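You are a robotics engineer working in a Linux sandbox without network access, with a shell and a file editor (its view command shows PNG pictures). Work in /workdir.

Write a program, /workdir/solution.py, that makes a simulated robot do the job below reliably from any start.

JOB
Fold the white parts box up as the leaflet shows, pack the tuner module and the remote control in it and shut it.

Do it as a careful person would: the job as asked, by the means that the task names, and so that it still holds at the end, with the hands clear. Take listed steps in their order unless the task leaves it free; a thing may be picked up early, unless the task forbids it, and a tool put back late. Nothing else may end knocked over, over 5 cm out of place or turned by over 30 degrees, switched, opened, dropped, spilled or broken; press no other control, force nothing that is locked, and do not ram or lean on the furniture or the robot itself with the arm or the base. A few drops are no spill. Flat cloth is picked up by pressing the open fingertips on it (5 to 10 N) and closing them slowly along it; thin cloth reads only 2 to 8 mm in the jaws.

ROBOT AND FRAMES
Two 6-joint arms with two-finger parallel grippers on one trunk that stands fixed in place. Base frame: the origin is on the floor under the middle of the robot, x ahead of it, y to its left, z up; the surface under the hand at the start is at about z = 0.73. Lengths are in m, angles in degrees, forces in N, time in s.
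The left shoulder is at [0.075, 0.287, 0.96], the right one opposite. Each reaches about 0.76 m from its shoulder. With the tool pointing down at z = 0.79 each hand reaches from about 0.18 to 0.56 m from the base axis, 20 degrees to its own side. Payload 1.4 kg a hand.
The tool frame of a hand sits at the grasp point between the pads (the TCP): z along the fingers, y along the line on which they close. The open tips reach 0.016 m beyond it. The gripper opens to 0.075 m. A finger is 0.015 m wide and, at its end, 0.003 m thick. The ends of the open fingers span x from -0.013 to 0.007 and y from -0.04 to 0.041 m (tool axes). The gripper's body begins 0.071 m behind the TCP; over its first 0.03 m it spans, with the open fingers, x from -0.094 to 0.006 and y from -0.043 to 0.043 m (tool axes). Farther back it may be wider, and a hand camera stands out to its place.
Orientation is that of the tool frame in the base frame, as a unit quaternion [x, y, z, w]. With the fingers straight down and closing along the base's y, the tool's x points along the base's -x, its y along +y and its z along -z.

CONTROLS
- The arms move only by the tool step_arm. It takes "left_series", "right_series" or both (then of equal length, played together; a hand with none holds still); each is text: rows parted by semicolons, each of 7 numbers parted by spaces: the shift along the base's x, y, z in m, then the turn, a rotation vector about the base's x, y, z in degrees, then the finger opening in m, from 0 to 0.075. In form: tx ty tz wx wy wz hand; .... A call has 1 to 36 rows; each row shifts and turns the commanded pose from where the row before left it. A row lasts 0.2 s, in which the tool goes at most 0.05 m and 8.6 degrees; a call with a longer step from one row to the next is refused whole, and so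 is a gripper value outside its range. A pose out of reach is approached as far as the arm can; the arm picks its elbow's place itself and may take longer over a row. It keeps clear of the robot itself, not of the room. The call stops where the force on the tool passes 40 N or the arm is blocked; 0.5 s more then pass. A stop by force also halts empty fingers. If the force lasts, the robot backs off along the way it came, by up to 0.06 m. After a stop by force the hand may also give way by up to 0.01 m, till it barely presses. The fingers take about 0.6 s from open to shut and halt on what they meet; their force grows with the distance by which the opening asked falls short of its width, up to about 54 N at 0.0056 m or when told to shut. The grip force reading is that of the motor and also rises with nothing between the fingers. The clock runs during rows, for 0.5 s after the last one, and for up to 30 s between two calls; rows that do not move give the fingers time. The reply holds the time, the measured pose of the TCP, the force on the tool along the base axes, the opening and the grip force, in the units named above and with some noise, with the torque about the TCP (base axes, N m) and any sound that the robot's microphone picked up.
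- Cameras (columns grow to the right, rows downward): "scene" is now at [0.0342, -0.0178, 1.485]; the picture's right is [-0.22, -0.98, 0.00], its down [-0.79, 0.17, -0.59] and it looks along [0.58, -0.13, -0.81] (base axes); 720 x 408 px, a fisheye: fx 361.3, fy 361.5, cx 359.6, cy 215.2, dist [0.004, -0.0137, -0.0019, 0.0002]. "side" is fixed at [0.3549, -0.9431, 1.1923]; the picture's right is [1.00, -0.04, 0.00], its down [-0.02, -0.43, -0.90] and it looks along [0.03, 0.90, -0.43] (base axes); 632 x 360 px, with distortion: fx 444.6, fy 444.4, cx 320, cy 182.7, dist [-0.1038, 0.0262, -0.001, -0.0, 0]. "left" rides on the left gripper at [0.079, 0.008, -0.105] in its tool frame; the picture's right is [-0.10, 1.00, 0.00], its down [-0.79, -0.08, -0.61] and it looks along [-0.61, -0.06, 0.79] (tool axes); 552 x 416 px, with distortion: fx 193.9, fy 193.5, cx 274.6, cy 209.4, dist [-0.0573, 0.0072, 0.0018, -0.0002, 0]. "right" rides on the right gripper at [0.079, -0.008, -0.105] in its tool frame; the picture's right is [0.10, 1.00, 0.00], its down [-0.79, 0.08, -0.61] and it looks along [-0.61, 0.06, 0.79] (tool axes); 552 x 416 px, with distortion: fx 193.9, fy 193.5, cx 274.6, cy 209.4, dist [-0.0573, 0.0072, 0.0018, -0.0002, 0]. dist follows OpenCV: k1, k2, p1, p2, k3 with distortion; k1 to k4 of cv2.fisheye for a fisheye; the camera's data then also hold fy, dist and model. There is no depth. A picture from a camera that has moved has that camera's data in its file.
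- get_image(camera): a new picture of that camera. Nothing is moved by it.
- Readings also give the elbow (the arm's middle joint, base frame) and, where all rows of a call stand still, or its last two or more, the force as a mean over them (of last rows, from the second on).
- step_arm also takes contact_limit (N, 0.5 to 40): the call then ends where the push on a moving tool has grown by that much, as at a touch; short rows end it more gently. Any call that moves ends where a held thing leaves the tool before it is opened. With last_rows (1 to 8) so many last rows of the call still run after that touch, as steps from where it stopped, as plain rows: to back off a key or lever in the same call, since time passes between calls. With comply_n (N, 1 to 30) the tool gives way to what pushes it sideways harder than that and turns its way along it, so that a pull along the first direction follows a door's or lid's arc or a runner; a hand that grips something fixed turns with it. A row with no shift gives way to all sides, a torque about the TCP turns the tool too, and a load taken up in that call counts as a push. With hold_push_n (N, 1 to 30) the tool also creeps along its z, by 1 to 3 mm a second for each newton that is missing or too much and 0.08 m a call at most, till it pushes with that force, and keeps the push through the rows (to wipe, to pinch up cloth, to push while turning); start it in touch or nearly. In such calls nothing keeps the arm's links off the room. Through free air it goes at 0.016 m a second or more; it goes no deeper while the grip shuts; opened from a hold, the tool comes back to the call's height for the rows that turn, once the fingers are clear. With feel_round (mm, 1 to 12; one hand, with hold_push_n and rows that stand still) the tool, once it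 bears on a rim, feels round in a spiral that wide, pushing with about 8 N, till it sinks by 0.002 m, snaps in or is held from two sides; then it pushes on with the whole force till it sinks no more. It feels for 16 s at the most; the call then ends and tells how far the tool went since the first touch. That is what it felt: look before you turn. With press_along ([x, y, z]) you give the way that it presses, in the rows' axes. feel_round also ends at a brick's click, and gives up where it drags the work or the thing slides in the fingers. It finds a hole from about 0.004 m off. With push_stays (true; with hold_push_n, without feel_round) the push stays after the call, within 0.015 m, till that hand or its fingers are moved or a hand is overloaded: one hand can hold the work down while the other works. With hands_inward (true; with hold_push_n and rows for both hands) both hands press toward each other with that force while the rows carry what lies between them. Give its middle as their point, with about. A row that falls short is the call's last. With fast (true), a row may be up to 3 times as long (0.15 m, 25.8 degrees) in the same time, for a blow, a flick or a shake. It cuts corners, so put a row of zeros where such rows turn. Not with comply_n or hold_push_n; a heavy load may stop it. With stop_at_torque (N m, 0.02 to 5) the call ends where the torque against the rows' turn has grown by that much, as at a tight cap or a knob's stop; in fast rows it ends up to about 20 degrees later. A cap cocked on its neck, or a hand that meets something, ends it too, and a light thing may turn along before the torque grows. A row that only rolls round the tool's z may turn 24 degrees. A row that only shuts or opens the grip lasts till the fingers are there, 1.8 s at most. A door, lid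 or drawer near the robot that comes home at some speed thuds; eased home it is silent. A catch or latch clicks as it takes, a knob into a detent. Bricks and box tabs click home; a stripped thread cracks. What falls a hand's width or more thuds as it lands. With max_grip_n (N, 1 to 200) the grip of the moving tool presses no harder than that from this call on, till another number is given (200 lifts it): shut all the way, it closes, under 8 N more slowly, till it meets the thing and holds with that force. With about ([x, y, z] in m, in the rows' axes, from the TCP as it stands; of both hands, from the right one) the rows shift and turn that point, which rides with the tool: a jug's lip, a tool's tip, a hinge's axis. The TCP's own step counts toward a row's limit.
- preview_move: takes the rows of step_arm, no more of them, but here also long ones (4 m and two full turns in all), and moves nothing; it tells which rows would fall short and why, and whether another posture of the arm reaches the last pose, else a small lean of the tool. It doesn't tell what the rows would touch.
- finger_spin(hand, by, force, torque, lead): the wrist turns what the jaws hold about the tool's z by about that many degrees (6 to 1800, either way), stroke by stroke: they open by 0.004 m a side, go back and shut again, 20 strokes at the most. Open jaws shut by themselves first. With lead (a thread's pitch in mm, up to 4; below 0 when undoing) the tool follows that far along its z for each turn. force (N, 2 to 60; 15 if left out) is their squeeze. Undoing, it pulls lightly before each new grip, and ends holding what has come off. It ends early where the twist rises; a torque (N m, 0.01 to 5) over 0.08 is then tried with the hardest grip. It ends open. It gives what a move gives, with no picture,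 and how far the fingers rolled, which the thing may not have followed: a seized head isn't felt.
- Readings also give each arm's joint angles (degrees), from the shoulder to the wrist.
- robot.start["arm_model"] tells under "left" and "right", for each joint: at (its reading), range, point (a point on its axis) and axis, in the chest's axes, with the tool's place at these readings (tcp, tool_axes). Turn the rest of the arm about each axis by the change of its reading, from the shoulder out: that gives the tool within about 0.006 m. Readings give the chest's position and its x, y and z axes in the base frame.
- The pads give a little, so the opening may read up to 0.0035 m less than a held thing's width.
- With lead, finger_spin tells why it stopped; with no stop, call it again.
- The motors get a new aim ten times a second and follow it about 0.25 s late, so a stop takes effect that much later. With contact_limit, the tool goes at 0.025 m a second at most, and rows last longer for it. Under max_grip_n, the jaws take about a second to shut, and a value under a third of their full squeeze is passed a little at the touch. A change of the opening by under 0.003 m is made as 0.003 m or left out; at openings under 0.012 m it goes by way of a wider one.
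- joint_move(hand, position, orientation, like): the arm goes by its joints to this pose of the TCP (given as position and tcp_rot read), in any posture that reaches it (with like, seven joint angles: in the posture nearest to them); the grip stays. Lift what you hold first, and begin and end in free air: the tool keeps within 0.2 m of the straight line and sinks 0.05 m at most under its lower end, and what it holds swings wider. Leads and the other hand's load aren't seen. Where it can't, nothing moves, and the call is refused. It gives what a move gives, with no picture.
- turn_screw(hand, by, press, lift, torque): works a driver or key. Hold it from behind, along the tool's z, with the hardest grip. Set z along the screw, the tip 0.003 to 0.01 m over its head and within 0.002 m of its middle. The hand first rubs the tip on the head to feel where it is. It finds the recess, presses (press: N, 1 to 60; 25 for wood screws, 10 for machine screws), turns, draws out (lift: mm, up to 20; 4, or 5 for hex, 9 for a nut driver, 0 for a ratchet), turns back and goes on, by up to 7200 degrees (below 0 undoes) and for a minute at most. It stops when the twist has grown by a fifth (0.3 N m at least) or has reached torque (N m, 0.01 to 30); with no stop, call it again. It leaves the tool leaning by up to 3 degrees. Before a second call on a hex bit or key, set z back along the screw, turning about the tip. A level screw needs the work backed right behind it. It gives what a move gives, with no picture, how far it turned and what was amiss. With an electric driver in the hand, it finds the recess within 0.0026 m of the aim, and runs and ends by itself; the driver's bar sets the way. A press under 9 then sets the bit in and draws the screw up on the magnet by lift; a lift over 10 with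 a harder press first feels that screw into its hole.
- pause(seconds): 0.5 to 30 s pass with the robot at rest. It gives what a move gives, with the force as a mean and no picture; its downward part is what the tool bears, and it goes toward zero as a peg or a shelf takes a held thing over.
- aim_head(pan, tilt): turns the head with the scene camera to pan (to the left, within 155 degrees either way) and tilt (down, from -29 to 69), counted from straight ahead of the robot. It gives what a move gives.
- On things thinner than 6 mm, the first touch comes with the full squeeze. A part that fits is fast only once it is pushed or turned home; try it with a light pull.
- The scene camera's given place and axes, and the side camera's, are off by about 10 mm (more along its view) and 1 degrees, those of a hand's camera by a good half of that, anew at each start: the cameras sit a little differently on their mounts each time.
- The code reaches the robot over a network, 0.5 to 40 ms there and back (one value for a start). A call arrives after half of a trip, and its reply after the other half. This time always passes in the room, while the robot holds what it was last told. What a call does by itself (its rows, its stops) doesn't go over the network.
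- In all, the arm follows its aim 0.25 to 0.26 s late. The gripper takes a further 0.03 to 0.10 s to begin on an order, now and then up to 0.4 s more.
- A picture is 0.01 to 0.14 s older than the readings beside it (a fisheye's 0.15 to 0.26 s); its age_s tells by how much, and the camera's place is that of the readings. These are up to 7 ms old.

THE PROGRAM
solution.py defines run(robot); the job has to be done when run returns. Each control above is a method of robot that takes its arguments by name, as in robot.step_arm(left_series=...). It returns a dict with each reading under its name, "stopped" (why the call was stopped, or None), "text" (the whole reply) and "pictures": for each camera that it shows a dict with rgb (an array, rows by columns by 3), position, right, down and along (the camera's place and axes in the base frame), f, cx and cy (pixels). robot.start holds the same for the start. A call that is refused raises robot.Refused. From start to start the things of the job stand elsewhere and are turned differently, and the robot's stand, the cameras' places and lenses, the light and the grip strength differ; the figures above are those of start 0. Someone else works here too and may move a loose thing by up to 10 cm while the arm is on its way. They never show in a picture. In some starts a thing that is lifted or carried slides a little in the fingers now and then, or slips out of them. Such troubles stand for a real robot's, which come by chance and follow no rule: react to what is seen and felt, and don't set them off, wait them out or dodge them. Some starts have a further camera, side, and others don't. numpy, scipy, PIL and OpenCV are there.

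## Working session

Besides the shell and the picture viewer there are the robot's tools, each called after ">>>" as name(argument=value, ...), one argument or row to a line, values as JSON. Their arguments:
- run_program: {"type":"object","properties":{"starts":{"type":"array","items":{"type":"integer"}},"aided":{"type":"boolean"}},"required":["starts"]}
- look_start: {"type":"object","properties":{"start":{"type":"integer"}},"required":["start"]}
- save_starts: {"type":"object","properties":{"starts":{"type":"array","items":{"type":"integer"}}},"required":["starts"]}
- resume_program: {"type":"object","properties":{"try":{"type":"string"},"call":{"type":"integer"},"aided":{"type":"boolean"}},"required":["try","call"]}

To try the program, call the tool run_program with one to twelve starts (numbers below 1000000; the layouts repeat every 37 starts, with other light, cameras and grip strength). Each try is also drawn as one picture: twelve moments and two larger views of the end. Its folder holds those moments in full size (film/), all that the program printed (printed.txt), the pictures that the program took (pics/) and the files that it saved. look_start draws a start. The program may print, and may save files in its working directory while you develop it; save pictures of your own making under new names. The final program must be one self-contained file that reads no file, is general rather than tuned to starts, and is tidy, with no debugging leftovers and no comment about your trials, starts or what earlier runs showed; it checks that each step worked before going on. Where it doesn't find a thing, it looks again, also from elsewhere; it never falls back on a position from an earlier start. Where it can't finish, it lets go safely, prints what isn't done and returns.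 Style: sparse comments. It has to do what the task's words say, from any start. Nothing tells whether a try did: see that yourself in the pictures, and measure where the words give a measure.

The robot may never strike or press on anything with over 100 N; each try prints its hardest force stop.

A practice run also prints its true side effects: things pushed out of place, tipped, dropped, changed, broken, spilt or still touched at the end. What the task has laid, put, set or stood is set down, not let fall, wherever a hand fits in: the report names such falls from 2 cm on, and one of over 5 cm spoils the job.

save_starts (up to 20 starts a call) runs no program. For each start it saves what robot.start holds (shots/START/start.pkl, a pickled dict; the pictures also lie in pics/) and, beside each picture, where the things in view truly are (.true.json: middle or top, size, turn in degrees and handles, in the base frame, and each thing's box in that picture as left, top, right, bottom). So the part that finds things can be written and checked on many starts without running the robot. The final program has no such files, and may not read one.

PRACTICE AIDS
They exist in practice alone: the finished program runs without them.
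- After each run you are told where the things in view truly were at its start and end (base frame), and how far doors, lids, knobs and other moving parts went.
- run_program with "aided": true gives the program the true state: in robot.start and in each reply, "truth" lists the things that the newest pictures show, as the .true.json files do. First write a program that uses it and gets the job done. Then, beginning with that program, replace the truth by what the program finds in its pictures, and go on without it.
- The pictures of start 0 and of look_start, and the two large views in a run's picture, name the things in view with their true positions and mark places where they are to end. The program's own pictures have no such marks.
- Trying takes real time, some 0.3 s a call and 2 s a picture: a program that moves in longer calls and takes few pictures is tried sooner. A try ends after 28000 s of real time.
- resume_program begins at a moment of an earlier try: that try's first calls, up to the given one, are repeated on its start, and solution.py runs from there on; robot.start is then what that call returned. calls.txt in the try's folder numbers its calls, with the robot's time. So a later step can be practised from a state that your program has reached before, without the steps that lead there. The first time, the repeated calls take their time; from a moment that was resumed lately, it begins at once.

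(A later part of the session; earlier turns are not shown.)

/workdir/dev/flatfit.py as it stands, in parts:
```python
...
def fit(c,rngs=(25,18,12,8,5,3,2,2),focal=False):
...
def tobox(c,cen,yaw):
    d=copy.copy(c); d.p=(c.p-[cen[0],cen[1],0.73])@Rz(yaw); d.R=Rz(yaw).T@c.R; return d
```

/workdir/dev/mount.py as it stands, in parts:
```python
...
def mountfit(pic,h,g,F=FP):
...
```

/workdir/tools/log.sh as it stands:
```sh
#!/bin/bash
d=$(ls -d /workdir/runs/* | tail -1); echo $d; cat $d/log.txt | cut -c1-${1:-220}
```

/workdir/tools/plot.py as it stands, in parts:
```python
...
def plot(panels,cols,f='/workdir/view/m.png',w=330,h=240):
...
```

```bash
cd /workdir; cut -c1-200 runs/013_start15/log.txt | sort | uniq -c | head -5; cat > /tmp/a.py <<'E'
import sys; sys.path[:0]=['/workdir/dev','/workdir/tools']
from ex import *; from plot import plot
D=pickle.load(open(f'runs/013_start15/D.pkl','rb')); h='right'
X=[];Y=[]
for i,(t,c,r) in enumerate(D):
    R=Rot.from_quat(r[h+'_tcp_rot']).as_matrix(); qc=ik(h,*c[h]); q=ik(h,r[h+'_position'],R)
    J=jac(h,q,[0,0,0.015]); F=np.array(r[h+'_force']); tau=-J[:3].T@F
    if i<23: print(t[:3],*['%6.1f'%x for x in (r[h+'_position']+R@[0,0,0.015])*1000],'|',*['%5.1f'%x for x in (c[h][0]-r[h+'_position'])*1000],'|',*['%5.1f'%x for x in F],'|',*['%5.2f'%x for x in qc-q])
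    X.append(qc-q); Y.append(tau)
X,Y=np.array(X),np.array(Y)
plot([('J%d'%j,[(X[k*23:k*23+23,j],Y[k*23:k*23+23,j]) for k in range(3)]) for j in range(6)],3,w=330,h=230)
E
python /tmp/a.py
```

```text
      1    >> ['stops so far: 1, the hardest at 40 N', 'stopped in row 4 (right hand): the force on the tool passed its limit at 40 N (the readings are from after the stop); the commanded pose is now the meas
     29    >> ['stops so far: 1, the hardest at 40 N']
fre  422.5 -319.4  760.7 |  -2.4  -0.6  -5.7 |  -3.7   0.8   3.0 | -0.06  0.76  0.28 -0.47  0.14  0.06
dow  422.8 -319.1  748.7 |  -2.7  -0.9  -5.7 |  -0.7   0.1   1.5 | -0.10  0.56  0.62 -0.84  0.13  0.01
dow  423.6 -319.2  736.7 |  -3.5  -0.8  -5.7 |   1.0   0.3   1.2 | -0.09  0.55  0.67 -0.77  0.14  0.02
dow  423.6 -319.1  729.7 |  -3.5  -0.9 -10.7 |  -0.1   0.0   4.7 | -0.11  1.20  0.86 -1.72  0.13  0.00
dow  423.5 -319.3  728.4 |  -3.4  -0.7 -21.4 |  -4.3   0.0  11.2 | -0.09  2.78  0.89 -3.33  0.13  0.14
dow  423.5 -318.9  727.4 |  -3.5  -1.1 -32.4 |  -5.9  -0.8  16.4 | -0.16  4.16  1.33 -5.49  0.11  0.07
dow  423.5 -318.8  726.1 |  -3.6  -1.2 -43.1 |  -4.2   0.7  22.0 | -0.18  5.45  1.81 -7.73  0.09  0.05
sid  424.0 -318.6  726.0 |  13.0  -1.3 -43.0 |  -5.8   1.1  21.2 | -0.06  4.98  1.24 -10.24  0.15  0.17
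sid  424.4 -318.4  725.9 |  29.6  -1.5 -42.8 |  -6.4   0.8  20.1 | -0.05  4.30  0.83 -12.93 -0.02  0.17
sid  424.2 -319.4  726.1 |  12.6  -0.5 -43.1 |   2.7  -0.3  20.2 |  0.03  4.40  2.24 -11.24  0.11  0.27
sid  423.8 -319.4  726.5 |  -4.1  -0.6 -43.5 |   1.4  -0.3  21.1 | -0.11  4.94  2.81 -8.78  0.06  0.12
sid  423.4 -319.9  726.5 | -20.8  -0.1 -43.5 |   2.3   0.4  23.4 | -0.19  5.31  3.43 -6.33  0.01  0.04
sid  420.5 -320.2  726.5 | -35.1   0.1 -43.4 |   2.8   0.0  23.7 | -0.30  5.76  3.65 -3.91 -0.07 -0.18
sid  423.2 -319.5  726.3 | -20.4  -0.6 -43.3 |  -1.4   0.7  23.0 | -0.29  5.88  2.35 -5.13 -0.08 -0.06
sid  423.4 -319.0  726.3 |  -3.5  -1.0 -43.3 |  -4.2  -0.1  21.7 | -0.20  5.59  1.62 -7.55 -0.02  0.03
sid  423.5 -315.9  725.9 |  -3.7  13.2 -42.9 |  -2.4  -1.9  22.1 |  0.78  5.20  2.17 -8.00 -2.53  1.11
sid  423.0 -314.3  725.4 |  -3.2  28.7 -42.3 |  -3.4  -4.9  21.8 |  1.51  5.03  2.06 -7.95 -6.18  1.81
sid  423.0 -317.9  725.8 |  -3.2  14.4 -42.7 |  -0.1   0.0  22.1 | -0.33  5.00  2.27 -8.15 -5.62  0.31
sid  423.4 -319.8  726.2 |  -3.6  -0.6 -43.2 |  -0.1   2.7  21.6 | -0.81  5.22  2.19 -8.15 -1.52 -0.02
sid  423.5 -322.4  726.6 |  -3.7 -15.1 -43.6 |  -3.7   4.4  22.7 | -1.47  5.46  1.83 -8.02  1.90 -0.66
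sid  424.0 -323.8  727.3 |  -4.1 -30.7 -44.2 |  -3.3   7.4  22.1 | -2.15  5.50  1.69 -8.24  5.54 -1.64
sid  423.9 -321.8  726.9 |  -4.1 -15.1 -43.9 |  -0.9   1.3  22.1 | -0.44  5.24  2.26 -8.45  4.29 -0.28
sid  423.8 -318.5  726.4 |  -4.0  -1.3 -43.4 |   1.6  -0.6  22.0 |  0.07  5.02  2.65 -8.62  0.75  0.31
```

View /workdir/view/m.png

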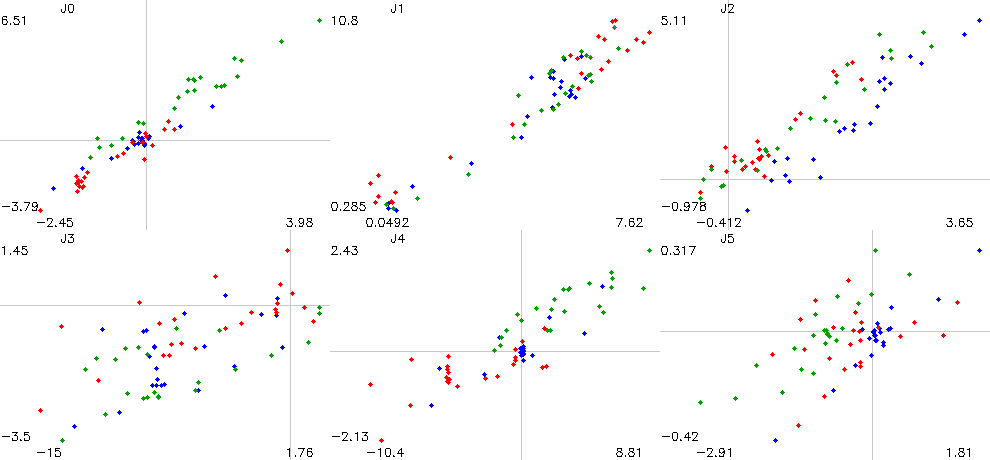

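```bash
cd /workdir; cat > /tmp/a.py <<'E'
import sys; sys.path[:0]=['/workdir/dev','/workdir/tools']
from ex import *; from plot import plot
np.set_printoptions(precision=2)
PL=[[] for j in range(6)]
for st in(15,13):
    D=pickle.load(open(f'runs/011_start{st}/D.pkl','rb'))[:77]
    for h in H:
        qc=np.array([ik(h,*c[h]) for t,c,r in D]); q=np.array([ik(h,r[h+'_position'],Rot.from_quat(r[h+'_tcp_rot']).as_matrix()) for t,c,r in D])
        T=np.array([r['time'] for t,c,r in D]); dt=np.diff(T)-0.5; near=np.array([t=='near' for t,c,r in D])[1:]
        G=np.array([jac(h,x,[-0.044,0,-0.09])[2] for x in q])[1:]
        dq=np.diff(q,axis=0); L=(qc-q)[1:]
        for j in range(6):
            m=(abs(dq[:,j])>0.4)&near&(abs(L[:,j])<2.2); s=np.sign(dq[m,j]); v=dq[m,j]/dt[m]
            A=np.c_[s,np.ones(m.sum()),G[m,j]-G[m,j].mean(),v/10]; x=np.linalg.lstsq(A,L[m,j],rcond=None)[0]; e=L[m,j]-A@x
            print(st,h[0],j,x,'res %.2f'%e.std(),'ac %.2f'%np.corrcoef(e[1:],e[:-1])[0,1],end=' | ' if j%3<2 else '\n'); PL[j].append((q[1:][m,j],e))
plot([('J%d'%j,PL[j]) for j in range(6)],3,w=420,h=230)
E
python /tmp/a.py
```

```text
15 l 0 [ 0.2  -0.13  0.    0.04] res 0.17 ac 0.52 | 15 l 1 [ 0.69  0.16 -2.07  0.13] res 0.21 ac 0.32 | 15 l 2 [ 0.53 -0.09  1.64  0.01] res 0.31 ac 0.40
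15 l 3 [ 0.33 -0.19 -1.79 -0.07] res 0.26 ac 0.20 | 15 l 4 [ 0.42 -0.16  3.33  0.03] res 0.12 ac 0.05 | 15 l 5 [ 4.34e-01  6.18e-02 -4.61e+10  3.81e-02] res 0.21 ac 0.39
15 r 0 [ 0.38  0.52  0.   -0.21] res 0.33 ac 0.79 | 15 r 1 [0.56 0.27 0.74 0.38] res 0.34 ac 0.52 | 15 r 2 [ 0.27 -0.44 -0.77  0.22] res 0.41 ac 0.32
15 r 3 [ 0.37 -0.24  5.62 -0.07] res 0.33 ac 0.55 | 15 r 4 [ 0.46  0.24 -6.92  0.18] res 0.22 ac 0.51 | 15 r 5 [1.58e-01 6.90e-01 4.10e+11 3.30e-01] res 0.42 ac 0.70
13 l 0 [ 0.31  0.32  0.   -0.12] res 0.16 ac 0.46 | 13 l 1 [ 0.73 -0.06  2.47  0.07] res 0.24 ac 0.31 | 13 l 2 [ 0.43  0.11 -2.79 -0.25] res 0.39 ac 0.39
13 l 3 [ 0.18 -0.2   4.05  0.16] res 0.41 ac 0.42 | 13 l 4 [0.39 0.13 2.72 0.04] res 0.18 ac 0.25 | 13 l 5 [ 3.29e-01  2.21e-01 -4.40e+10  8.44e-02] res 0.21 ac 0.38
13 r 0 [ 0.3  -0.23  0.   -0.03] res 0.16 ac 0.45 | 13 r 1 [0.78 0.17 0.39 0.02] res 0.36 ac 0.46 | 13 r 2 [ 0.39 -0.43 -3.58  0.09] res 0.55 ac 0.63
13 r 3 [ 0.43  0.1   1.99 -0.46] res 0.46 ac 0.64 | 13 r 4 [ 0.4  -0.2   0.48 -0.07] res 0.22 ac 0.28 | 13 r 5 [ 2.52e-01 -1.30e-01  6.34e+09  1.26e-01] res 0.22 ac 0.38
```

```bash
cd /workdir; cat > /tmp/a.py <<'E'
import sys; sys.path[:0]=['/workdir/dev','/workdir/tools']
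from ex import *; from plot import plot
np.set_printoptions(precision=2)
PL=[[] for j in range(6)]; f=np.array([.27,.8,.5,.33,.43,.42])
for st,h in((15,'right'),(15,'left')):
    D=pickle.load(open(f'runs/011_start{st}/D.pkl','rb'))
    qc=np.array([ik(h,*c[h]) for t,c,r in D]); q=np.array([ik(h,r[h+'_position'],Rot.from_quat(r[h+'_tcp_rot']).as_matrix()) for t,c,r in D])
    dq=np.diff(q,axis=0); L=(qc-q)[1:]; i=np.arange(len(L))
    for j in range(6):
        m=(abs(dq[:,j])>0.4)&(abs(L[:,j])<2.2); PL[j].append((i[m],L[m,j]-f[j]*np.sign(dq[m,j])))
    if h=='right':
        for k in range(len(L)):
            if abs(L[k,3])>2: print(k,qc[k+1],L[k],D[k+1][2]['text'][-200:].replace('\n',' ') if k%3==0 else '')
plot([('J%d'%j,PL[j]) for j in range(6)],3,w=420,h=200)
E
python /tmp/a.py
```

```text
89 [19.41 54.17 63.62 81.46 89.14  0.65] [ 0.36  0.07  0.75 -2.91  0.93 -0.27] 
90 [18.01 53.1  61.48 80.49 92.13  1.95] [-0.15 -0.83  1.56 -3.9   1.41 -0.16] -10.0] right joints allow a turn about the tool's z of: [120.0, -120.0] chest position: [0.0002, 0.0, 0.96] chest axes: [[1.0, 0.0, 0.0], [0.0, 1.0, 0.0], [0.0, 0.0, 1.0]] head pan, tilt: [13.5, 53.2]
95 [ 11.87  24.18  94.86  34.45  89.35 -46.49] [-1.13 -0.79  2.07 -4.6  -2.48 -1.75] 
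96 [  9.94  27.92  89.95  29.7   88.71 -46.1 ] [-0.94  1.09  1.01 -4.54 -2.31 -1.18]  -30.0] right joints allow a turn about the tool's z of: [170.0, -70.0] chest position: [0.0002, 0.0, 0.96] chest axes: [[1.0, 0.0, 0.0], [0.0, 1.0, 0.0], [0.0, 0.0, 1.0]] head pan, tilt: [13.5, 53.2]
97 [ 13.56  29.31  85.17  29.01  86.86 -47.68] [-0.28  1.    1.19 -4.66 -2.33 -1.51] 
98 [ 10.82  30.27  86.85  29.43  82.34 -47.01] [-0.91  0.87  1.78 -4.27 -2.26 -0.74] 
99 [ 14.79  29.69  90.76  25.4   86.85 -44.31] [-0.39  0.22  2.21 -5.19 -1.3  -0.85]  -20.0] right joints allow a turn about the tool's z of: [160.0, -70.0] chest position: [0.0002, 0.0, 0.96] chest axes: [[1.0, 0.0, 0.0], [0.0, 1.0, 0.0], [0.0, 0.0, 1.0]] head pan, tilt: [13.5, 53.2]
100 [ 16.19  30.94  92.16  25.23  87.41 -43.45] [-0.5   1.37  0.99 -4.17 -1.64 -0.85] 
101 [ 14.81  30.1   93.43  25.06  87.04 -42.71] [-1.26  0.56  1.68 -4.54 -1.9  -0.58] 
```

View /workdir/view/m.png

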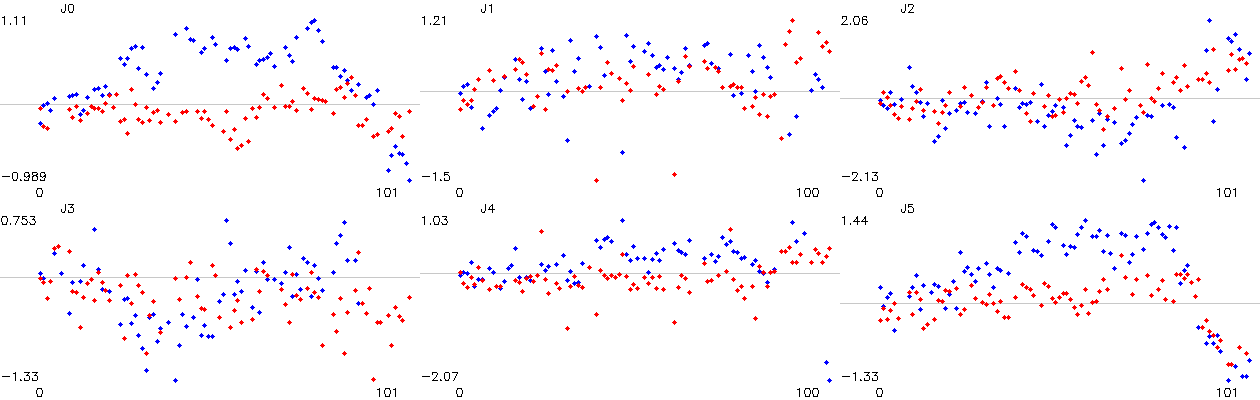

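```bash
cd /workdir; cat > dev/core.py <<'E'
from mount import *
import sys
KP=np.array([80,80,80,10,10,10.])*np.pi/180
FRIC=np.array([0.27,0.78,0.5,0.33,0.43,0.42])
Z3=np.zeros(3)
def ori(cam,lean=0,tilt=0):
    """camera side toward azimuth cam; the hand's top leans toward azimuth lean by tilt"""
    return rm(Rz(lean)@[0,tilt,0])@Rz(cam+180)@DOWN
def tolog(): sys.stdout=open('log.txt','w',buffering=1)
class Way:
    def __init__(s,p,R,tip=Z3,F=Z3,g=None): s.p,s.R,s.tip,s.F,s.g=np.array(p,float),R,np.array(tip,float),np.array(F,float),g
    def but(s,**kw): return Way(**{**s.__dict__,**kw})
    def at(s,tip): return s.but(p=s.p+s.R@(np.array(tip)-s.tip),tip=tip)
def line(a,b,v=0.03,w=6,n=None):
    a=a.at(b.tip); d=rv(b.R@a.R.T)
    n=n or int(max(1,np.ceil(np.linalg.norm(b.p-a.p)/v),np.ceil(np.linalg.norm(d)/w),np.ceil(np.linalg.norm(b.F-a.F)/3)))
    return [b.but(p=a.p+(b.p-a.p)*k/n,R=rm(d*k/n)@a.R,F=a.F+(b.F-a.F)*k/n) for k in range(1,n+1)]
class Arm:
    def __init__(s,h,r):
        s.h=h; s.dp=np.zeros(3); s.dR=np.eye(3); s.bias=np.zeros(6); s.read(r); s.cmd=(s.p,s.R); s.g=0.075; s.way=s.here()
    def read(s,r):
        s.p=np.array(r[s.h+'_position']); s.R=Rot.from_quat(r[s.h+'_tcp_rot']).as_matrix(); s.q=ik(s.h,s.p,s.R); s.width=r[s.h+'_grip_width']
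    def here(s,tip=Z3): return Way(s.p+s.dp,s.dR@s.R,g=s.g).at(tip)
    def joints(s,w): return ik(s.h,w.p-w.R@w.tip-s.dp,s.dR.T@w.R)
    def lag(s): return ik(s.h,*s.cmd)-s.bias-s.q
    def force(s,tip=Z3):
        J=jac(s.h,s.q,tip)[:3]; W=1/(FRIC*KP+0.03)
        return np.linalg.lstsq(np.r_[J.T*W[:,None],np.eye(3)/20],np.r_[KP*s.lag()*W,Z3],rcond=None)[0]
    def plan(s,ways):
        q=s.q; sg=np.clip(s.lag()/FRIC,-1,1); out=[]; g=s.g
        for w in ways:
            q1=s.joints(w)
            if q1 is None or min((q1-LO).min(),(HI-q1).min())<0: raise ValueError(f'unreachable {s.h} {w.p} {q1}')
            sg=np.clip(sg+(q1-q)/0.1,-1,1); q=q1; g=g if w.g is None else w.g
            qc=q+s.bias+FRIC*sg
            if w.F.any(): qc=qc+jac(s.h,q,w.tip)[:3].T@w.F/KP
            out.append((*fk(s.h,np.clip(qc,LO,HI)),g))
        s.goal=q; s.q0=s.q
        return out
class Rig:
    def __init__(s,robot,state=None):
        s.robot=robot; s.r=robot.start; s.truth=s.r.get('truth'); s.n=0; s.ang={}; s.calls=0
        if 'left_position' not in s.r: s.r=robot.pause(seconds=0.5); s.calls+=1
        if state:
            s.__dict__.update(pickle.load(open(state,'rb')))
            for a in s.arm.values(): a.read(s.r)
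        else:
            s.arm={h:Arm(h,s.r) for h in H}
            for h in H:
                c=mountfit(robot.start['pictures'][h],h,0.075)[0]; s.arm[h].mount=(c.p,c.R)
            s.sync()
    def save(s,name):
        s.took(s.robot.pause(seconds=0.5)); print('SAVE',name,'call',s.calls,'t',s.r['time'])
        pickle.dump({k:getattr(s,k) for k in('arm','cen','yaw','ang','calls')},open(name+'.pkl','wb'))
    def took(s,r):
        s.calls+=1; s.truth=r.get('truth',s.truth); s.ang.update({NAMES[t['name'][16:]]:t['now'] for t in s.truth or [] if 'now' in t and t['name'][16:] in NAMES})
        if 'left_position' in r:
            s.r=r
            for a in s.arm.values(): a.read(r)
        extra=[l[:160] for l in r['text'].split('\n') if not l.startswith(('left_','right_','time','chest','head','left joints','right joints','stops so far')) and 'left_position' in r]
        if extra: print('   >>',extra)
    def play(s,paths,free=(),**kw):
        n=max(map(len,paths.values())); P={h:s.arm[h].plan(list(w)+[w[-1]]*(n-len(w))) for h,w in paths.items()}
        rows={h:[] for h in P}; last={h:s.arm[h].cmd for h in P}
        for k in range(n):
            d={h:(P[h][k][0]-last[h][0],rv(P[h][k][1]@last[h][1].T)) for h in P}
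            m=int(max(max(np.linalg.norm(a)/0.048,np.linalg.norm(b)/8.4) for a,b in d.values()))+1
            for h in P:
                rows[h]+=[('%.6f %.6f %.6f %.4f %.4f %.4f %.5f'%(*d[h][0]/m,*d[h][1]/m,P[h][k][2]))]*m; last[h]=P[h][k][:2]
        ok=True
        for i in range(0,len(rows[h]),36):
            s.took(s.robot.step_arm(**{h+'_series':';'.join(rows[h][i:i+36]) for h in P},**kw))
            if s.r['stopped'] or 'out of reach' in s.r['text']: ok=False; break
        for h in P:
            a=s.arm[h]; a.g=P[h][-1][2]; a.cmd=last[h]; a.way=paths[h][-1]
            if not ok: a.cmd=(a.p,a.R); a.bias*=0; a.way=a.here()
            elif h in free: a.bias+=np.where(abs(a.q-a.q0)>0.1,0.6,0.8)*(a.goal-a.q)
        return ok
    def go(s,settle=0,v=0.03,w=6,n=None,free=True,kw={},**T):
        n=n or max(len(line(s.arm[h].way,t,v,w)) for h,t in T.items())
        fr=[h for h,t in T.items() if free and not t.F.any()]
        ok=s.play({h:line(s.arm[h].way,t,n=n) for h,t in T.items()},fr,**kw)
        for k in range(settle):
            if max(np.linalg.norm(s.arm[h].here(t.tip).p-t.p) for h,t in T.items())<0.001: break
            ok=ok and s.play({h:[t] for h,t in T.items()},fr)
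        return ok
    def W(s,x,y,z=0): return s.cen+Rz(s.yaw)@np.array([x,y,z])/1000
    def V(s,x,y,z=0): return Rz(s.yaw)@np.array([x,y,z],float)
    def pic(s,c):
        r=s.robot.get_image(camera=c); s.took(r); s.n+=1; pic=r['pictures'][c]
        pickle.dump(dict(pic=pic,cam=c,r={k:v for k,v in s.r.items() if k not in('pictures','truth')},truth=s.truth,ang=dict(s.ang),arm=s.arm,cen=s.cen,yaw=s.yaw),open('p_%03d_%s.pkl'%(s.calls,c),'wb'))
        return Cam(pic)
    def box(s):
        t=[t for t in s.truth if t['name']=='white parts box']
        return (np.array(t[0]['centre']),t[0]['yaw'],t[0]['tilt']) if t else None
    def sync(s):
        if s.box(): s.cen,s.yaw=np.array([*s.box()[0][:2],0.73]),s.box()[1]
    def fix(s,h):
        a=s.arm[h]; c=s.pic(h); w=a.here(); mp,mR=a.mount; c.p=w.p+w.R@mp; c.R=w.R@mR
        c1,x,ok,tgt,m,e=fit(tobox(c,s.cen,s.yaw))
        Rt=Rz(s.yaw)@c1.R@mR.T; pt=s.cen+Rz(s.yaw)@c1.p-Rt@mp
        a.dp=pt-a.p; a.dR=Rt@a.R.T; a.way=a.here()
        print('fix',h,(np.abs(e)<0.7).sum(),'dp',(a.dp*1000).round(1),'dR',rv(a.dR).round(1))
    def show(s,h,tag=''):
        a=s.arm[h]; t=a.way.tip; w=a.here(t); B=Rz(s.yaw); f=lambda v,d=1:' '.join('%.*f'%(d,x) for x in v)
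        bx=np.r_[(s.box()[0]-s.cen)@B*1000,(s.box()[1]-s.yaw+180)%360-180,s.box()[2]] if s.box() else np.zeros(5)
        print(tag,h[0],'tip',f((w.p-s.cen)@B*1000),'| err',f((w.p-a.way.p)@B*1000),'| F',f(a.force(t)@B),'| g %.1f'%(a.width*1000),'|',' '.join('%s %.0f'%(k,v) for k,v in s.ang.items() if abs(v)>0.5 and abs(v-getattr(s,'shown',{}).get(k,0))>=0.5),'| box',f(bx,0) if abs(bx).max()>2.5 else '')
        s.shown=dict(s.ang)
E
cat > solution.py <<'E'
import sys; sys.path.insert(0,'/workdir/dev')
from core import *
def run(robot):
    tolog(); b=Rig(robot); y=b.yaw; W,V=b.W,b.V
    t=[0.006,0,0.015]
    L=Way(W(70,0,120),ori(y,y,25),t,g=0.075); P=Way(W(-175,0,120),rm(V(0,-8,0))@ori(y+90,y+90,20),t,g=0.0)
    b.go(left=L,right=P)
    b.go(left=L.but(p=W(50,0,45)),right=P.but(p=W(-163,0,45))); b.show('left'); b.show('right')
    b.fix('left'); b.fix('right')
    L=L.but(p=W(50,0,12)); P=P.but(p=W(-163,0,10))
    b.go(left=L,right=P,v=0.012); b.show('left'); b.show('right')
    b.go(left=L,right=P); b.show('left'); b.show('right')
    b.go(left=L,right=P); b.show('left'); b.show('right')
    L=L.but(p=W(50,0,2)); P=P.but(p=W(-161,0,-1))
    b.go(left=L,right=P,v=0.003,free=False); b.show('left'); b.show('right')
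    b.go(left=L.but(F=V(0,0,-12)),right=P.but(F=V(0,0,-1)),free=False); b.show('left'); b.show('right')
    b.go(right=P.but(p=W(-156,0,-1),F=V(6,0,-1)),n=4); b.show('right')
    b.save('s1'); b.pic('right')
    for a in (3,8,15,25,35,50,65,80,95,110):
        r=np.interp(a,[50,110],[58,46]); f=np.interp(a,[0,35,50,65],[6,5,3,1]); u=np.radians(a)
        b.go(right=P.but(p=W(-98-r*np.cos(u),0,r*np.sin(u)),F=V(f*np.cos(min(u,0.7)),0,f*np.sin(min(u,0.7)))),v=0.006); b.show('right',a)
    b.pic('side')
    b.go(right=P.but(p=W(-140,0,50))); b.show('right')
    b.took(robot.pause(seconds=5)); b.show('right')
    b.took(robot.pause(seconds=25)); b.show('right')
    b.pic('side')
E
```

```text
(no output)
```

>>> run_program(
  starts=[2],
  aided=true,
)

```text
start 2: the program ran to its end; ended at 55 s after 27 calls; force stops 0; side effects: parts box is still touched; picture: runs/014_start2/film.png
truly, at the start (base frame, m): white parts box middle [0.371, 0.095, 0.731], turned 134.0 degrees; tuner module middle [0.49, 0.369, 0.738], turned 153.0 degrees; white parts box inside top [0.37, 0.093, 0.733], turned 134.0 degrees; remote control middle [0.379, -0.312, 0.738], turned 47.0 degrees; white parts box left lid wing middle [0.307, -0.126, 0.731], turned to 0.0 degrees (shut 90.0, open 0.0); white parts box left back ear middle [0.388, -0.064, 0.731], turned to 0.0 degrees (shut 90.0, open 0.0); white parts box lid middle [0.23, -0.042, 0.731], turned to -0.0 degrees (shut 90.0, open 0.0); white parts box back wall middle [0.299, 0.024, 0.731], turned to -0.0 degrees (shut 90.0, open 0.0); white parts box lid flap middle [0.165, -0.105, 0.731], turned to 0.0 degrees (shut 90.0, open 0.0); white parts box left side middle [0.459, 0.004, 0.731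], turned to -0.0 degrees (shut 90.0, open 0.0); white parts box right lid wing middle [0.149, 0.038, 0.731], turned to 0.0 degrees (shut 90.0, open 0.0); white parts box right back ear middle [0.214, 0.117, 0.731], turned to 0.0 degrees (shut 90.0, open 0.0); white parts box left front ear middle [0.529, 0.072, 0.731], turned to -0.0 degrees (shut 90.0, open 0.0); white parts box right front ear middle [0.354, 0.253, 0.731], turned to -0.0 degrees (shut 90.0, open 0.0); white parts box right side middle [0.284, 0.185, 0.731], turned to 0.0 degrees (shut 90.0, open 0.0); white parts box front wall middle [0.444, 0.165, 0.731], turned to -0.0 degrees (shut 90.0, open 0.0)
truly, at the end (base frame, m): white parts box middle [0.371, 0.094, 0.731], turned 134.0 degrees; tuner module middle [0.49, 0.369, 0.738], turned 153.0 degrees; white parts box inside top [0.37, 0.093, 0.733], turned 134.0 degrees; remote control middle [0.379, -0.312, 0.738], turned 47.0 degrees; white parts box left side middle [0.459, 0.004, 0.732], turned to 0.4 degrees (shut 90.0, open 0.0); white parts box right side middle [0.284, 0.185, 0.732], turned to 0.1 degrees (shut 90.0, open 0.0); white parts box back wall middle [0.299, 0.024, 0.731], turned to 0.0 degrees (shut 90.0, open 0.0); white parts box front wall middle [0.444, 0.165, 0.732], turned to -0.0 degrees (shut 90.0, open 0.0); white parts box left back ear middle [0.388, -0.064, 0.732], turned to 0.0 degrees (shut 90.0, open 0.0); white parts box left front ear middle [0.529, 0.072, 0.732], turned to -0.0 degrees (shut 90.0, open 0.0); white parts box right back ear middle [0.214, 0.117, 0.732], turned to 0.1 degrees (shut 90.0, open 0.0); white parts box right front ear middle [0.354, 0.253, 0.732], turned to -0.0 degrees (shut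 90.0, open 0.0); white parts box wall top middle [0.467, 0.187, 0.732], turned to -0.0 degrees (shut 90.0, open 0.0); white parts box inner wall middle [0.49, 0.209, 0.732], turned to -0.0 degrees (shut 90.0, open 0.0); white parts box lid middle [0.23, -0.042, 0.732], turned to -0.0 degrees (shut 90.0, open 0.0); white parts box right lid wing middle [0.149, 0.037, 0.731], turned to 0.0 degrees (shut 90.0, open 0.0)
truly, parts that move: white parts box left lid wing turns from 90 (shut) to 0 (open) degrees: 0 at the start, 0 to 0 on the way, -0 at the end; white parts box left back ear turns from 90 (shut) to 0 (open) degrees: 0 at the start, 0 to 0 on the way, 0 at the end; white parts box lid turns from 90 (shut) to 0 (open) degrees: -0 at the start, -0 to -0 on the way, -0 at the end; white parts box back wall turns from 90 (shut) to 0 (open) degrees: -0 at the start, -0 to -0 on the way, 0 at the end; white parts box lid flap turns from 90 (shut) to 0 (open) degrees: 0 at the start, 0 to 0 on the way, 0 at the end; white parts box left side turns from 90 (shut) to 0 (open) degrees: -0 at the start, -0 to 2.6 on the way, 0.4 at the end; white parts box right lid wing turns from 90 (shut) to 0 (open) degrees: 0 at the start, 0 to 0 on the way, 0 at the end; white parts box right back ear turns from 90 (shut) to 0 (open) degrees: 0 at the start, 0 to 0.1 on the way, 0.1 at the end
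```

```bash
cd /workdir; tools/log.sh
```

```text
/workdir/runs/014_start2
 l tip 50.4 0.2 45.9 | err 0.4 0.2 0.9 | F -1.3 -0.2 -4.9 | g 75.0 |  | box 
 r tip -162.5 -1.7 45.0 | err 0.5 -1.7 -0.0 | F 0.2 -0.7 -3.2 | g 0.0 |  | box 
fix left 151 dp [ 2.   8.5 -3.4] dR [ 1.4  0.2 -0.7]
fix right 138 dp [-0.7  5.5  1.8] dR [ 0.  -3.2 -0.5]
 l tip 49.7 0.6 11.6 | err -0.3 0.6 -0.4 | F -1.9 0.4 -5.7 | g 75.0 |  | box 
 r tip -165.2 -1.2 10.2 | err -2.2 -1.2 0.2 | F 0.0 -0.1 0.0 | g 0.0 |  | box 
 l tip 50.6 -0.5 11.7 | err 0.6 -0.5 -0.3 | F 0.2 0.1 1.2 | g 75.0 |  | box 
 r tip -163.2 -0.2 10.7 | err -0.2 -0.2 0.7 | F 0.6 0.0 -1.0 | g 0.0 |  | box 
 l tip 49.9 -0.5 12.1 | err -0.1 -0.5 0.1 | F 0.8 0.4 2.7 | g 75.0 |  | box 
 r tip -161.6 0.2 10.3 | err 1.4 0.2 0.3 | F 0.4 -0.1 -0.5 | g 0.0 |  | box 
 l tip 50.1 -0.7 2.3 | err 0.1 -0.7 0.3 | F -2.1 -0.1 -6.5 | g 75.0 |  | box 
 r tip -161.6 0.4 1.5 | err -0.6 0.4 2.5 | F 0.5 -0.9 -3.8 | g 0.0 |  | box 
 l tip 51.7 0.5 0.6 | err 1.7 0.5 -1.4 | F -1.2 0.3 -15.7 | g 74.7 |  | box 
 r tip -161.4 0.4 1.4 | err -0.4 0.4 2.4 | F 0.9 -0.9 -4.2 | g 0.0 |  | box 
 r tip -153.1 0.3 2.2 | err 2.9 0.3 3.2 | F 5.9 -0.8 -3.2 | g 0.0 |  | box 
SAVE s1 call 11 t 12.9
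3 r tip -153.6 0.1 2.5 | err 2.3 0.1 -0.5 | F 5.5 -0.1 -0.4 | g 0.0 |  | box 
8 r tip -153.0 -0.0 4.9 | err 2.5 -0.0 -3.1 | F 5.1 0.6 2.4 | g 0.0 | sideL 3 | box 
15 r tip -121.0 0.8 15.4 | err 33.0 0.8 0.4 | F 0.4 1.0 3.6 | g 0.0 |  | box 
25 r tip -118.9 -0.9 30.8 | err 31.7 -0.9 6.2 | F -0.1 0.4 2.2 | g 0.0 |  | box 
35 r tip -118.0 -1.7 41.4 | err 27.5 -1.7 8.2 | F 0.1 0.5 0.8 | g 0.0 |  | box 
50 r tip -119.8 0.1 45.2 | err 15.5 0.1 0.8 | F -0.0 0.3 0.7 | g 0.0 |  | box 
65 r tip -116.0 -0.9 48.7 | err 5.3 -0.9 -1.1 | F 0.0 -0.3 -0.6 | g 0.0 |  | box 
80 r tip -101.6 0.5 50.1 | err 5.4 0.5 -1.1 | F 0.1 -0.5 -0.5 | g 0.0 |  | box 
95 r tip -88.7 -0.2 49.6 | err 5.1 -0.2 0.7 | F 0.2 -0.7 -1.3 | g 0.0 |  | box 
110 r tip -77.1 1.6 39.9 | err 5.2 1.6 -3.3 | F -0.0 0.2 0.5 | g 0.0 |  | box 
 r tip -142.2 1.0 51.2 | err -2.2 1.0 1.2 | F 0.0 0.2 0.2 | g 0.0 |  | box 
 r tip -141.8 0.8 51.2 | err -1.8 0.8 1.2 | F -0.0 0.2 0.1 | g 0.0 |  | box 
 r tip -141.8 0.4 50.9 | err -1.8 0.4 0.9 | F -0.0 0.2 -0.1 | g 0.0 |  | box 
```

```bash
cd /workdir; cat > tools/crop.py <<'E'
import sys,pickle,cv2,numpy as np
# crop.py cols scale x0 y0 x1 y1 files
cols=int(sys.argv[1]); sc=float(sys.argv[2]); x0,y0,x1,y1=map(int,sys.argv[3:7]); ims=[]
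for f in sys.argv[7:]:
    im=pickle.load(open(f,'rb'))['pic']['rgb'][y0:y1,x0:x1,::-1]; im=cv2.resize(im,None,fx=sc,fy=sc,interpolation=cv2.INTER_CUBIC if sc>1 else cv2.INTER_AREA).copy()
    cv2.putText(im,f.split('/')[-1][2:-4],(5,16),0,0.5,(0,0,255),1); ims.append(im)
h=max(i.shape[0] for i in ims); w=max(i.shape[1] for i in ims)
ims=[np.pad(i,((0,h-i.shape[0]),(0,w-i.shape[1]),(0,0))) for i in ims]
while len(ims)%cols: ims.append(ims[0]*0)
cv2.imwrite('/workdir/view/m.png',np.vstack([np.hstack(ims[i:i+cols]) for i in range(0,len(ims),cols)]))
E
ls runs/014_start2/*.pkl; python tools/crop.py 1 7 230 150 350 220 runs/014_start2/p_012_right.pkl
```

```text
runs/014_start2/p_003_left.pkl
runs/014_start2/p_004_right.pkl
runs/014_start2/p_012_right.pkl
runs/014_start2/p_023_side.pkl
runs/014_start2/p_027_side.pkl
runs/014_start2/s1.pklTraceback (most recent call last):
  File "/workdir/tools/crop.py", line 5, in <module>
    im=pickle.load(open(f,'rb'))['pic']['rgb'][y0:y1,x0:x1,::-1]; im=cv2.resize(im,None,fx=sc,fy=sc,interpolation=cv2.INTER_CUBIC if sc>1 else cv2.INTER_AREA).copy()
       ~~~~~~~~~~~^^^^^^^^^^^^^^
ModuleNotFoundError: No module named 'core'
```

View /workdir/view/m.png

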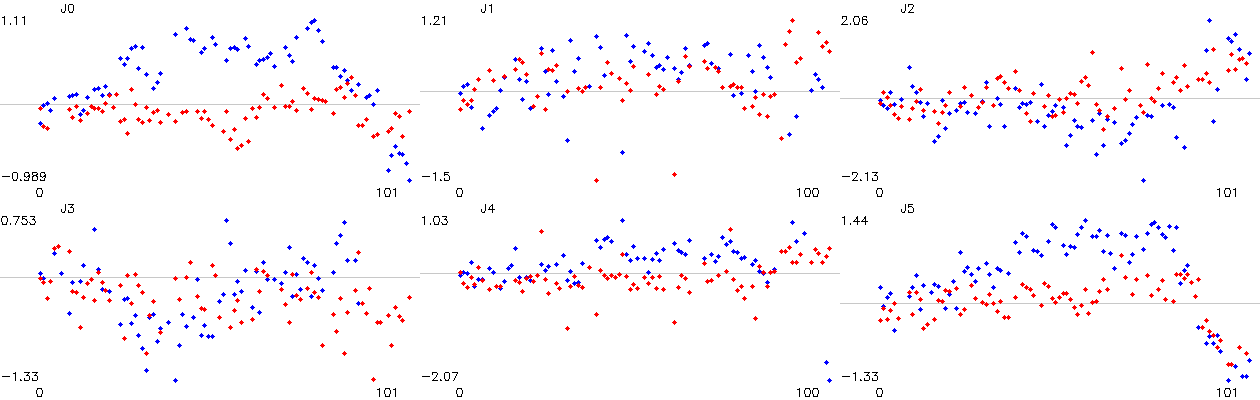

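```bash
cd /workdir; sed -i '1s/.*/import sys,pickle,cv2,numpy as np; sys.path.insert(0,"\/workdir\/dev")/' tools/crop.py; python tools/crop.py 1 6 230 150 350 220 runs/014_start2/p_012_right.pkl && echo ok
```

```text
ok
```

View /workdir/view/m.png

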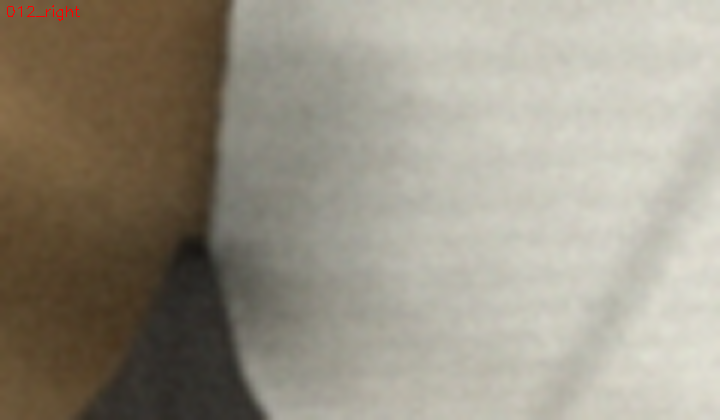

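```bash
cd /workdir; cat > solution.py <<'E'
import sys; sys.path.insert(0,'/workdir/dev')
from core import *
def run(robot):
    tolog(); b=Rig(robot,'/workdir/runs/014_start2/s1.pkl'); y=b.yaw; W,V=b.W,b.V
    a=b.arm['right']; b.go(right=a.way.but(F=Z3,p=W(-165,0,5)));  b.go(right=a.way.but(p=W(-170,0,40)))
    R=lambda out,pitch:rm(V(0,-out,0))@ori(y+90,y+90,pitch)
    sy=np.sign((R(0,0).T@V(-1,0,0))[1])
    for name,Rp,t,g,F in (('pad6',R(8,20),[0.006,sy*0.0375,0.015],0.075,6),('pad12',R(8,20),[0.006,sy*0.0375,0.015],0.075,12),('out25',R(25,20),[0.006,0,0.015],0.0,10)):
        print(name); P=Way(W(-163,0,40),Rp,t,g=g); b.go(right=P); b.fix('right')
        b.go(right=P.but(p=W(-162,0,8)),settle=2,v=0.012)
        b.go(right=P.but(p=W(-160,0,-1)),v=0.003,free=False); b.show('right')
        b.go(right=P.but(p=W(-155,0,-1),F=V(F,0,-2)),n=5); b.show('right')
        for an in (4,8,12,17,25,35):
            u=np.radians(an); b.go(right=P.but(p=W(-97-58*np.cos(u),0,58*np.sin(u)),F=V(F*np.cos(u),0,F*np.sin(u)+1))); b.show('right',an)
            if a.force(t)@V(1,0,0)<F/3: break
        b.go(right=a.here(t).but(p=W(-175,0,30))); b.show('right')
        if b.ang['sideL']>8: break
E
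tail -3 runs/014_start2/calls.txt; sed -n 10,13p runs/014_start2/calls.txt | cut -c1-100
```

```text
25 29.4 s pause
26 54.9 s pause
27 54.9 s get_image
10 11.8 s step_arm
11 12.9 s pause
12 12.9 s get_image
13 13.6 s step_arm
```

>>> resume_program(
  try="014_start2",
  call=11,
  aided=true,
)

```text
start 2: the program crashed; ended at 43 s after 32 calls; force stops 0; side effects: parts box is still touched; picture: runs/015_start2/film.png
truly, at the start (base frame, m): white parts box middle [0.371, 0.095, 0.731], turned 134.0 degrees; tuner module middle [0.49, 0.369, 0.738], turned 153.0 degrees; white parts box inside top [0.37, 0.093, 0.733], turned 134.0 degrees; remote control middle [0.379, -0.312, 0.738], turned 47.0 degrees; white parts box left lid wing middle [0.307, -0.126, 0.731], turned to 0.0 degrees (shut 90.0, open 0.0); white parts box left back ear middle [0.388, -0.064, 0.731], turned to 0.0 degrees (shut 90.0, open 0.0); white parts box lid middle [0.23, -0.042, 0.731], turned to -0.0 degrees (shut 90.0, open 0.0); white parts box back wall middle [0.299, 0.024, 0.731], turned to -0.0 degrees (shut 90.0, open 0.0); white parts box lid flap middle [0.165, -0.105, 0.731], turned to 0.0 degrees (shut 90.0, open 0.0); white parts box left side middle [0.459, 0.004, 0.731], turned to -0.0 degrees (shut 90.0, open 0.0); white parts box right lid wing middle [0.149, 0.038, 0.731], turned to 0.0 degrees (shut 90.0, open 0.0); white parts box right back ear middle [0.214, 0.117, 0.731], turned to 0.0 degrees (shut 90.0, open 0.0); white parts box left front ear middle [0.529, 0.072, 0.731], turned to -0.0 degrees (shut 90.0, open 0.0); white parts box right front ear middle [0.354, 0.253, 0.731], turned to -0.0 degrees (shut 90.0, open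 0.0); white parts box right side middle [0.284, 0.185, 0.731], turned to 0.0 degrees (shut 90.0, open 0.0); white parts box front wall middle [0.444, 0.165, 0.731], turned to -0.0 degrees (shut 90.0, open 0.0)
truly, at the end (base frame, m): white parts box middle [0.371, 0.095, 0.731], turned 134.0 degrees; tuner module middle [0.49, 0.369, 0.738], turned 153.0 degrees; white parts box inside top [0.37, 0.094, 0.733], turned 134.0 degrees; remote control middle [0.379, -0.312, 0.738], turned 47.0 degrees; white parts box left side middle [0.458, 0.005, 0.732], turned to 0.8 degrees (shut 90.0, open 0.0); white parts box right side middle [0.283, 0.185, 0.732], turned to 0.0 degrees (shut 90.0, open 0.0); white parts box left back ear middle [0.388, -0.063, 0.732], turned to 0.1 degrees (shut 90.0, open 0.0); white parts box left front ear middle [0.528, 0.073, 0.732], turned to 0.0 degrees (shut 90.0, open 0.0); white parts box back wall middle [0.299, 0.025, 0.731], turned to 0.0 degrees (shut 90.0, open 0.0); white parts box front wall middle [0.443, 0.165, 0.732], turned to -0.0 degrees (shut 90.0, open 0.0); white parts box right back ear middle [0.214, 0.117, 0.732], turned to 0.0 degrees (shut 90.0, open 0.0); white parts box right front ear middle [0.354, 0.253, 0.732], turned to -0.0 degrees (shut 90.0, open 0.0); white parts box wall top middle [0.467, 0.187, 0.732], turned to -0.0 degrees (shut 90.0, open 0.0); white parts box inner wall middle [0.489, 0.21, 0.732], turned to -0.0 degrees (shut 90.0, open 0.0); white parts box left lid wing middle [0.307, -0.126, 0.732], turned to -0.0 degrees (shut 90.0, open 0.0); white parts box lid middle [0.23, -0.042, 0.732], turned to -0.0 degrees (shut 90.0, open 0.0)
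truly, parts that move: white parts box left lid wing turns from 90 (shut) to 0 (open) degrees: 0 at the start, 0 to 0 on the way, -0 at the end; white parts box left back ear turns from 90 (shut) to 0 (open) degrees: 0 at the start, 0 to 0.1 on the way, 0.1 at the end; white parts box lid turns from 90 (shut) to 0 (open) degrees: -0 at the start, -0 to -0 on the way, -0 at the end; white parts box back wall turns from 90 (shut) to 0 (open) degrees: -0 at the start, -0 to 0.1 on the way, 0 at the end; white parts box lid flap turns from 90 (shut) to 0 (open) degrees: 0 at the start, 0 to 0 on the way, 0 at the end; white parts box left side turns from 90 (shut) to 0 (open) degrees: -0 at the start, -0 to 7 on the way, 0.8 at the end; white parts box right lid wing turns from 90 (shut) to 0 (open) degrees: 0 at the start, 0 to 0 on the way, 0 at the end; white parts box right back ear turns from 90 (shut) to 0 (open) degrees: 0 at the start, 0 to 0 on the way, 0 at the end
Traceback (most recent call last):
  File "solution.py", line 16, in run
    b.go(right=a.here(t).but(p=W(-175,0,30))); b.show('right')
    ~~~~^^^^^^^^^^^^^^^^^^^^^^^^^^^^^^^^^^^^^
  File "/workdir/dev/core.py", line 82, in go
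    ok=s.play({h:line(s.arm[h].way,t,n=n) for h,t in T.items()},fr,**kw)
  File "/workdir/dev/core.py", line 63, in play
    n=max(map(len,paths.values())); P={h:s.arm[h].plan(list(w)+[w[-1]]*(n-len(w))) for h,w in paths.items()}
                                         ~~~~~~~~~~~~~^^^^^^^^^^^^^^^^^^^^^^^^^^^^
  File "/workdir/dev/core.py", line 33, in plan
    if q1 is None or min((q1-LO).min(),(HI-q1).min())<0: raise ValueError(f'unreachable {s.h} {w.p} {q1}')
                                                         ^^^^^^^^^^^^^^^^^^^^^^^^^^^^^^^^^^^^^^^^^^^^^^^^^
ValueError: unreachable right [ 0.4926 -0.0309  0.76  ] None
```

```bash
cd /workdir; tools/log.sh
```

```text
/workdir/runs/015_start2
pad6
fix right 123 dp [-1.8  7.4 -0. ] dR [ 0.1 -2.9 -0.3]
 r tip -160.6 -0.5 -0.6 | err -0.6 -0.5 0.4 | F 0.1 0.1 -1.5 | g 74.4 |  | box 
 r tip -149.7 0.5 0.3 | err 5.3 0.5 1.3 | F 5.3 -0.2 -2.1 | g 75.0 |  | box 
4 r tip -150.1 -0.3 1.7 | err 4.8 -0.3 -2.4 | F 5.0 0.7 4.5 | g 75.0 | sideL 1 | box 
8 r tip -149.7 -0.5 8.0 | err 4.8 -0.5 -0.1 | F 5.0 0.5 3.9 | g 75.0 | sideL 7 | box 
12 r tip -120.6 -1.9 13.1 | err 33.1 -1.9 1.1 | F 1.1 1.2 5.2 | g 74.4 |  | box 
 r tip -176.3 -1.2 31.6 | err -1.3 -1.2 1.6 | F 0.0 0.1 -0.4 | g 74.4 |  | box 
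pad12
fix right 124 dp [-1.3  7.1 -0.2] dR [ 0.1 -2.9 -0.3]
 r tip -160.2 -0.7 1.9 | err -0.2 -0.7 2.9 | F -0.0 -0.6 -3.2 | g 74.4 |  | box 
 r tip -147.5 0.1 0.8 | err 7.5 0.1 1.8 | F 10.9 -0.1 -2.2 | g 75.0 |  | box 
4 r tip -147.5 -0.5 6.2 | err 7.4 -0.5 2.2 | F 10.3 0.6 4.0 | g 75.0 | sideL 5 | box 
8 r tip -82.3 -0.7 16.9 | err 72.1 -0.7 8.8 | F 0.6 0.8 3.9 | g 74.4 |  | box 
 r tip -175.4 0.2 32.4 | err -0.4 0.2 2.4 | F -0.0 0.1 0.1 | g 74.4 |  | box 
out25
fix right 136 dp [-1.9  4.1 -1.8] dR [-0.6 -3.2 -0.1]
 r tip -160.0 -1.6 1.3 | err 0.0 -1.6 2.3 | F 0.9 -0.0 -1.4 | g 0.0 |  | box 
 r tip -150.8 1.8 2.2 | err 4.2 1.8 3.2 | F 9.9 -0.9 -3.6 | g 0.0 |  | box 
4 r tip -150.8 2.1 6.3 | err 4.1 2.1 2.3 | F 9.0 0.1 1.8 | g 0.0 | sideL 4 | box 
8 r tip -93.8 3.5 22.9 | err 60.7 3.5 14.8 | F -0.8 0.4 3.8 | g 0.0 | sideL 1 | box 
```

```bash
cd /workdir; cat > solution.py <<'E'
import sys; sys.path.insert(0,'/workdir/dev')
from core import *
def run(robot):
    tolog(); b=Rig(robot,'/workdir/runs/014_start2/s1.pkl'); y=b.yaw; W,V=b.W,b.V
    a=b.arm['right']; b.go(right=a.way.but(F=Z3,p=W(-165,0,5)));  b.go(right=a.way.but(p=W(-170,0,40)))
    R=lambda out,pitch:rm(V(0,-out,0))@ori(y+90,y+90,pitch)
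    sy=np.sign((R(0,0).T@V(-1,0,0))[1]); t=[0.006,sy*0.0375,0.015]; g=0.075
    for Rp,F,top,n in ((R(8,20),6,10,1),(R(8,20),6,14,1),(R(8,20),3,14,1),(R(8,20),10,18,1),(R(8,20),6,30,2),(R(8,20),10,30,1)):
        print(F,top,n); P=Way(W(-163,0,30),Rp,t,g=g); b.go(right=P)
        if top==10: b.fix('right')
        b.go(right=P.but(p=W(-162,0,8)),settle=1,v=0.012)
        b.go(right=P.but(p=W(-159,0,-2)),v=0.003,free=False)
        b.go(right=P.but(p=W(-155,0,-2),F=V(F,0,-3)),n=5); b.show('right')
        b.play({'right':[P.but(p=W(-97-58*np.cos(u),0,58*np.sin(u)),F=V(F*np.cos(u),0,F*np.sin(u)+1)) for u in np.radians(np.linspace(0,top,n+1)[1:])]}); b.show('right')
        for k in range(3):
            if a.force(t)@V(1,0,0)<F/3: break
            b.took(robot.pause(seconds=0.5)); b.show('right','   ')
        b.go(right=a.here(t).but(p=W(-170,0,30))); b.show('right')
        if b.ang['sideL']>8: break
E
```

```text
(no output)
```

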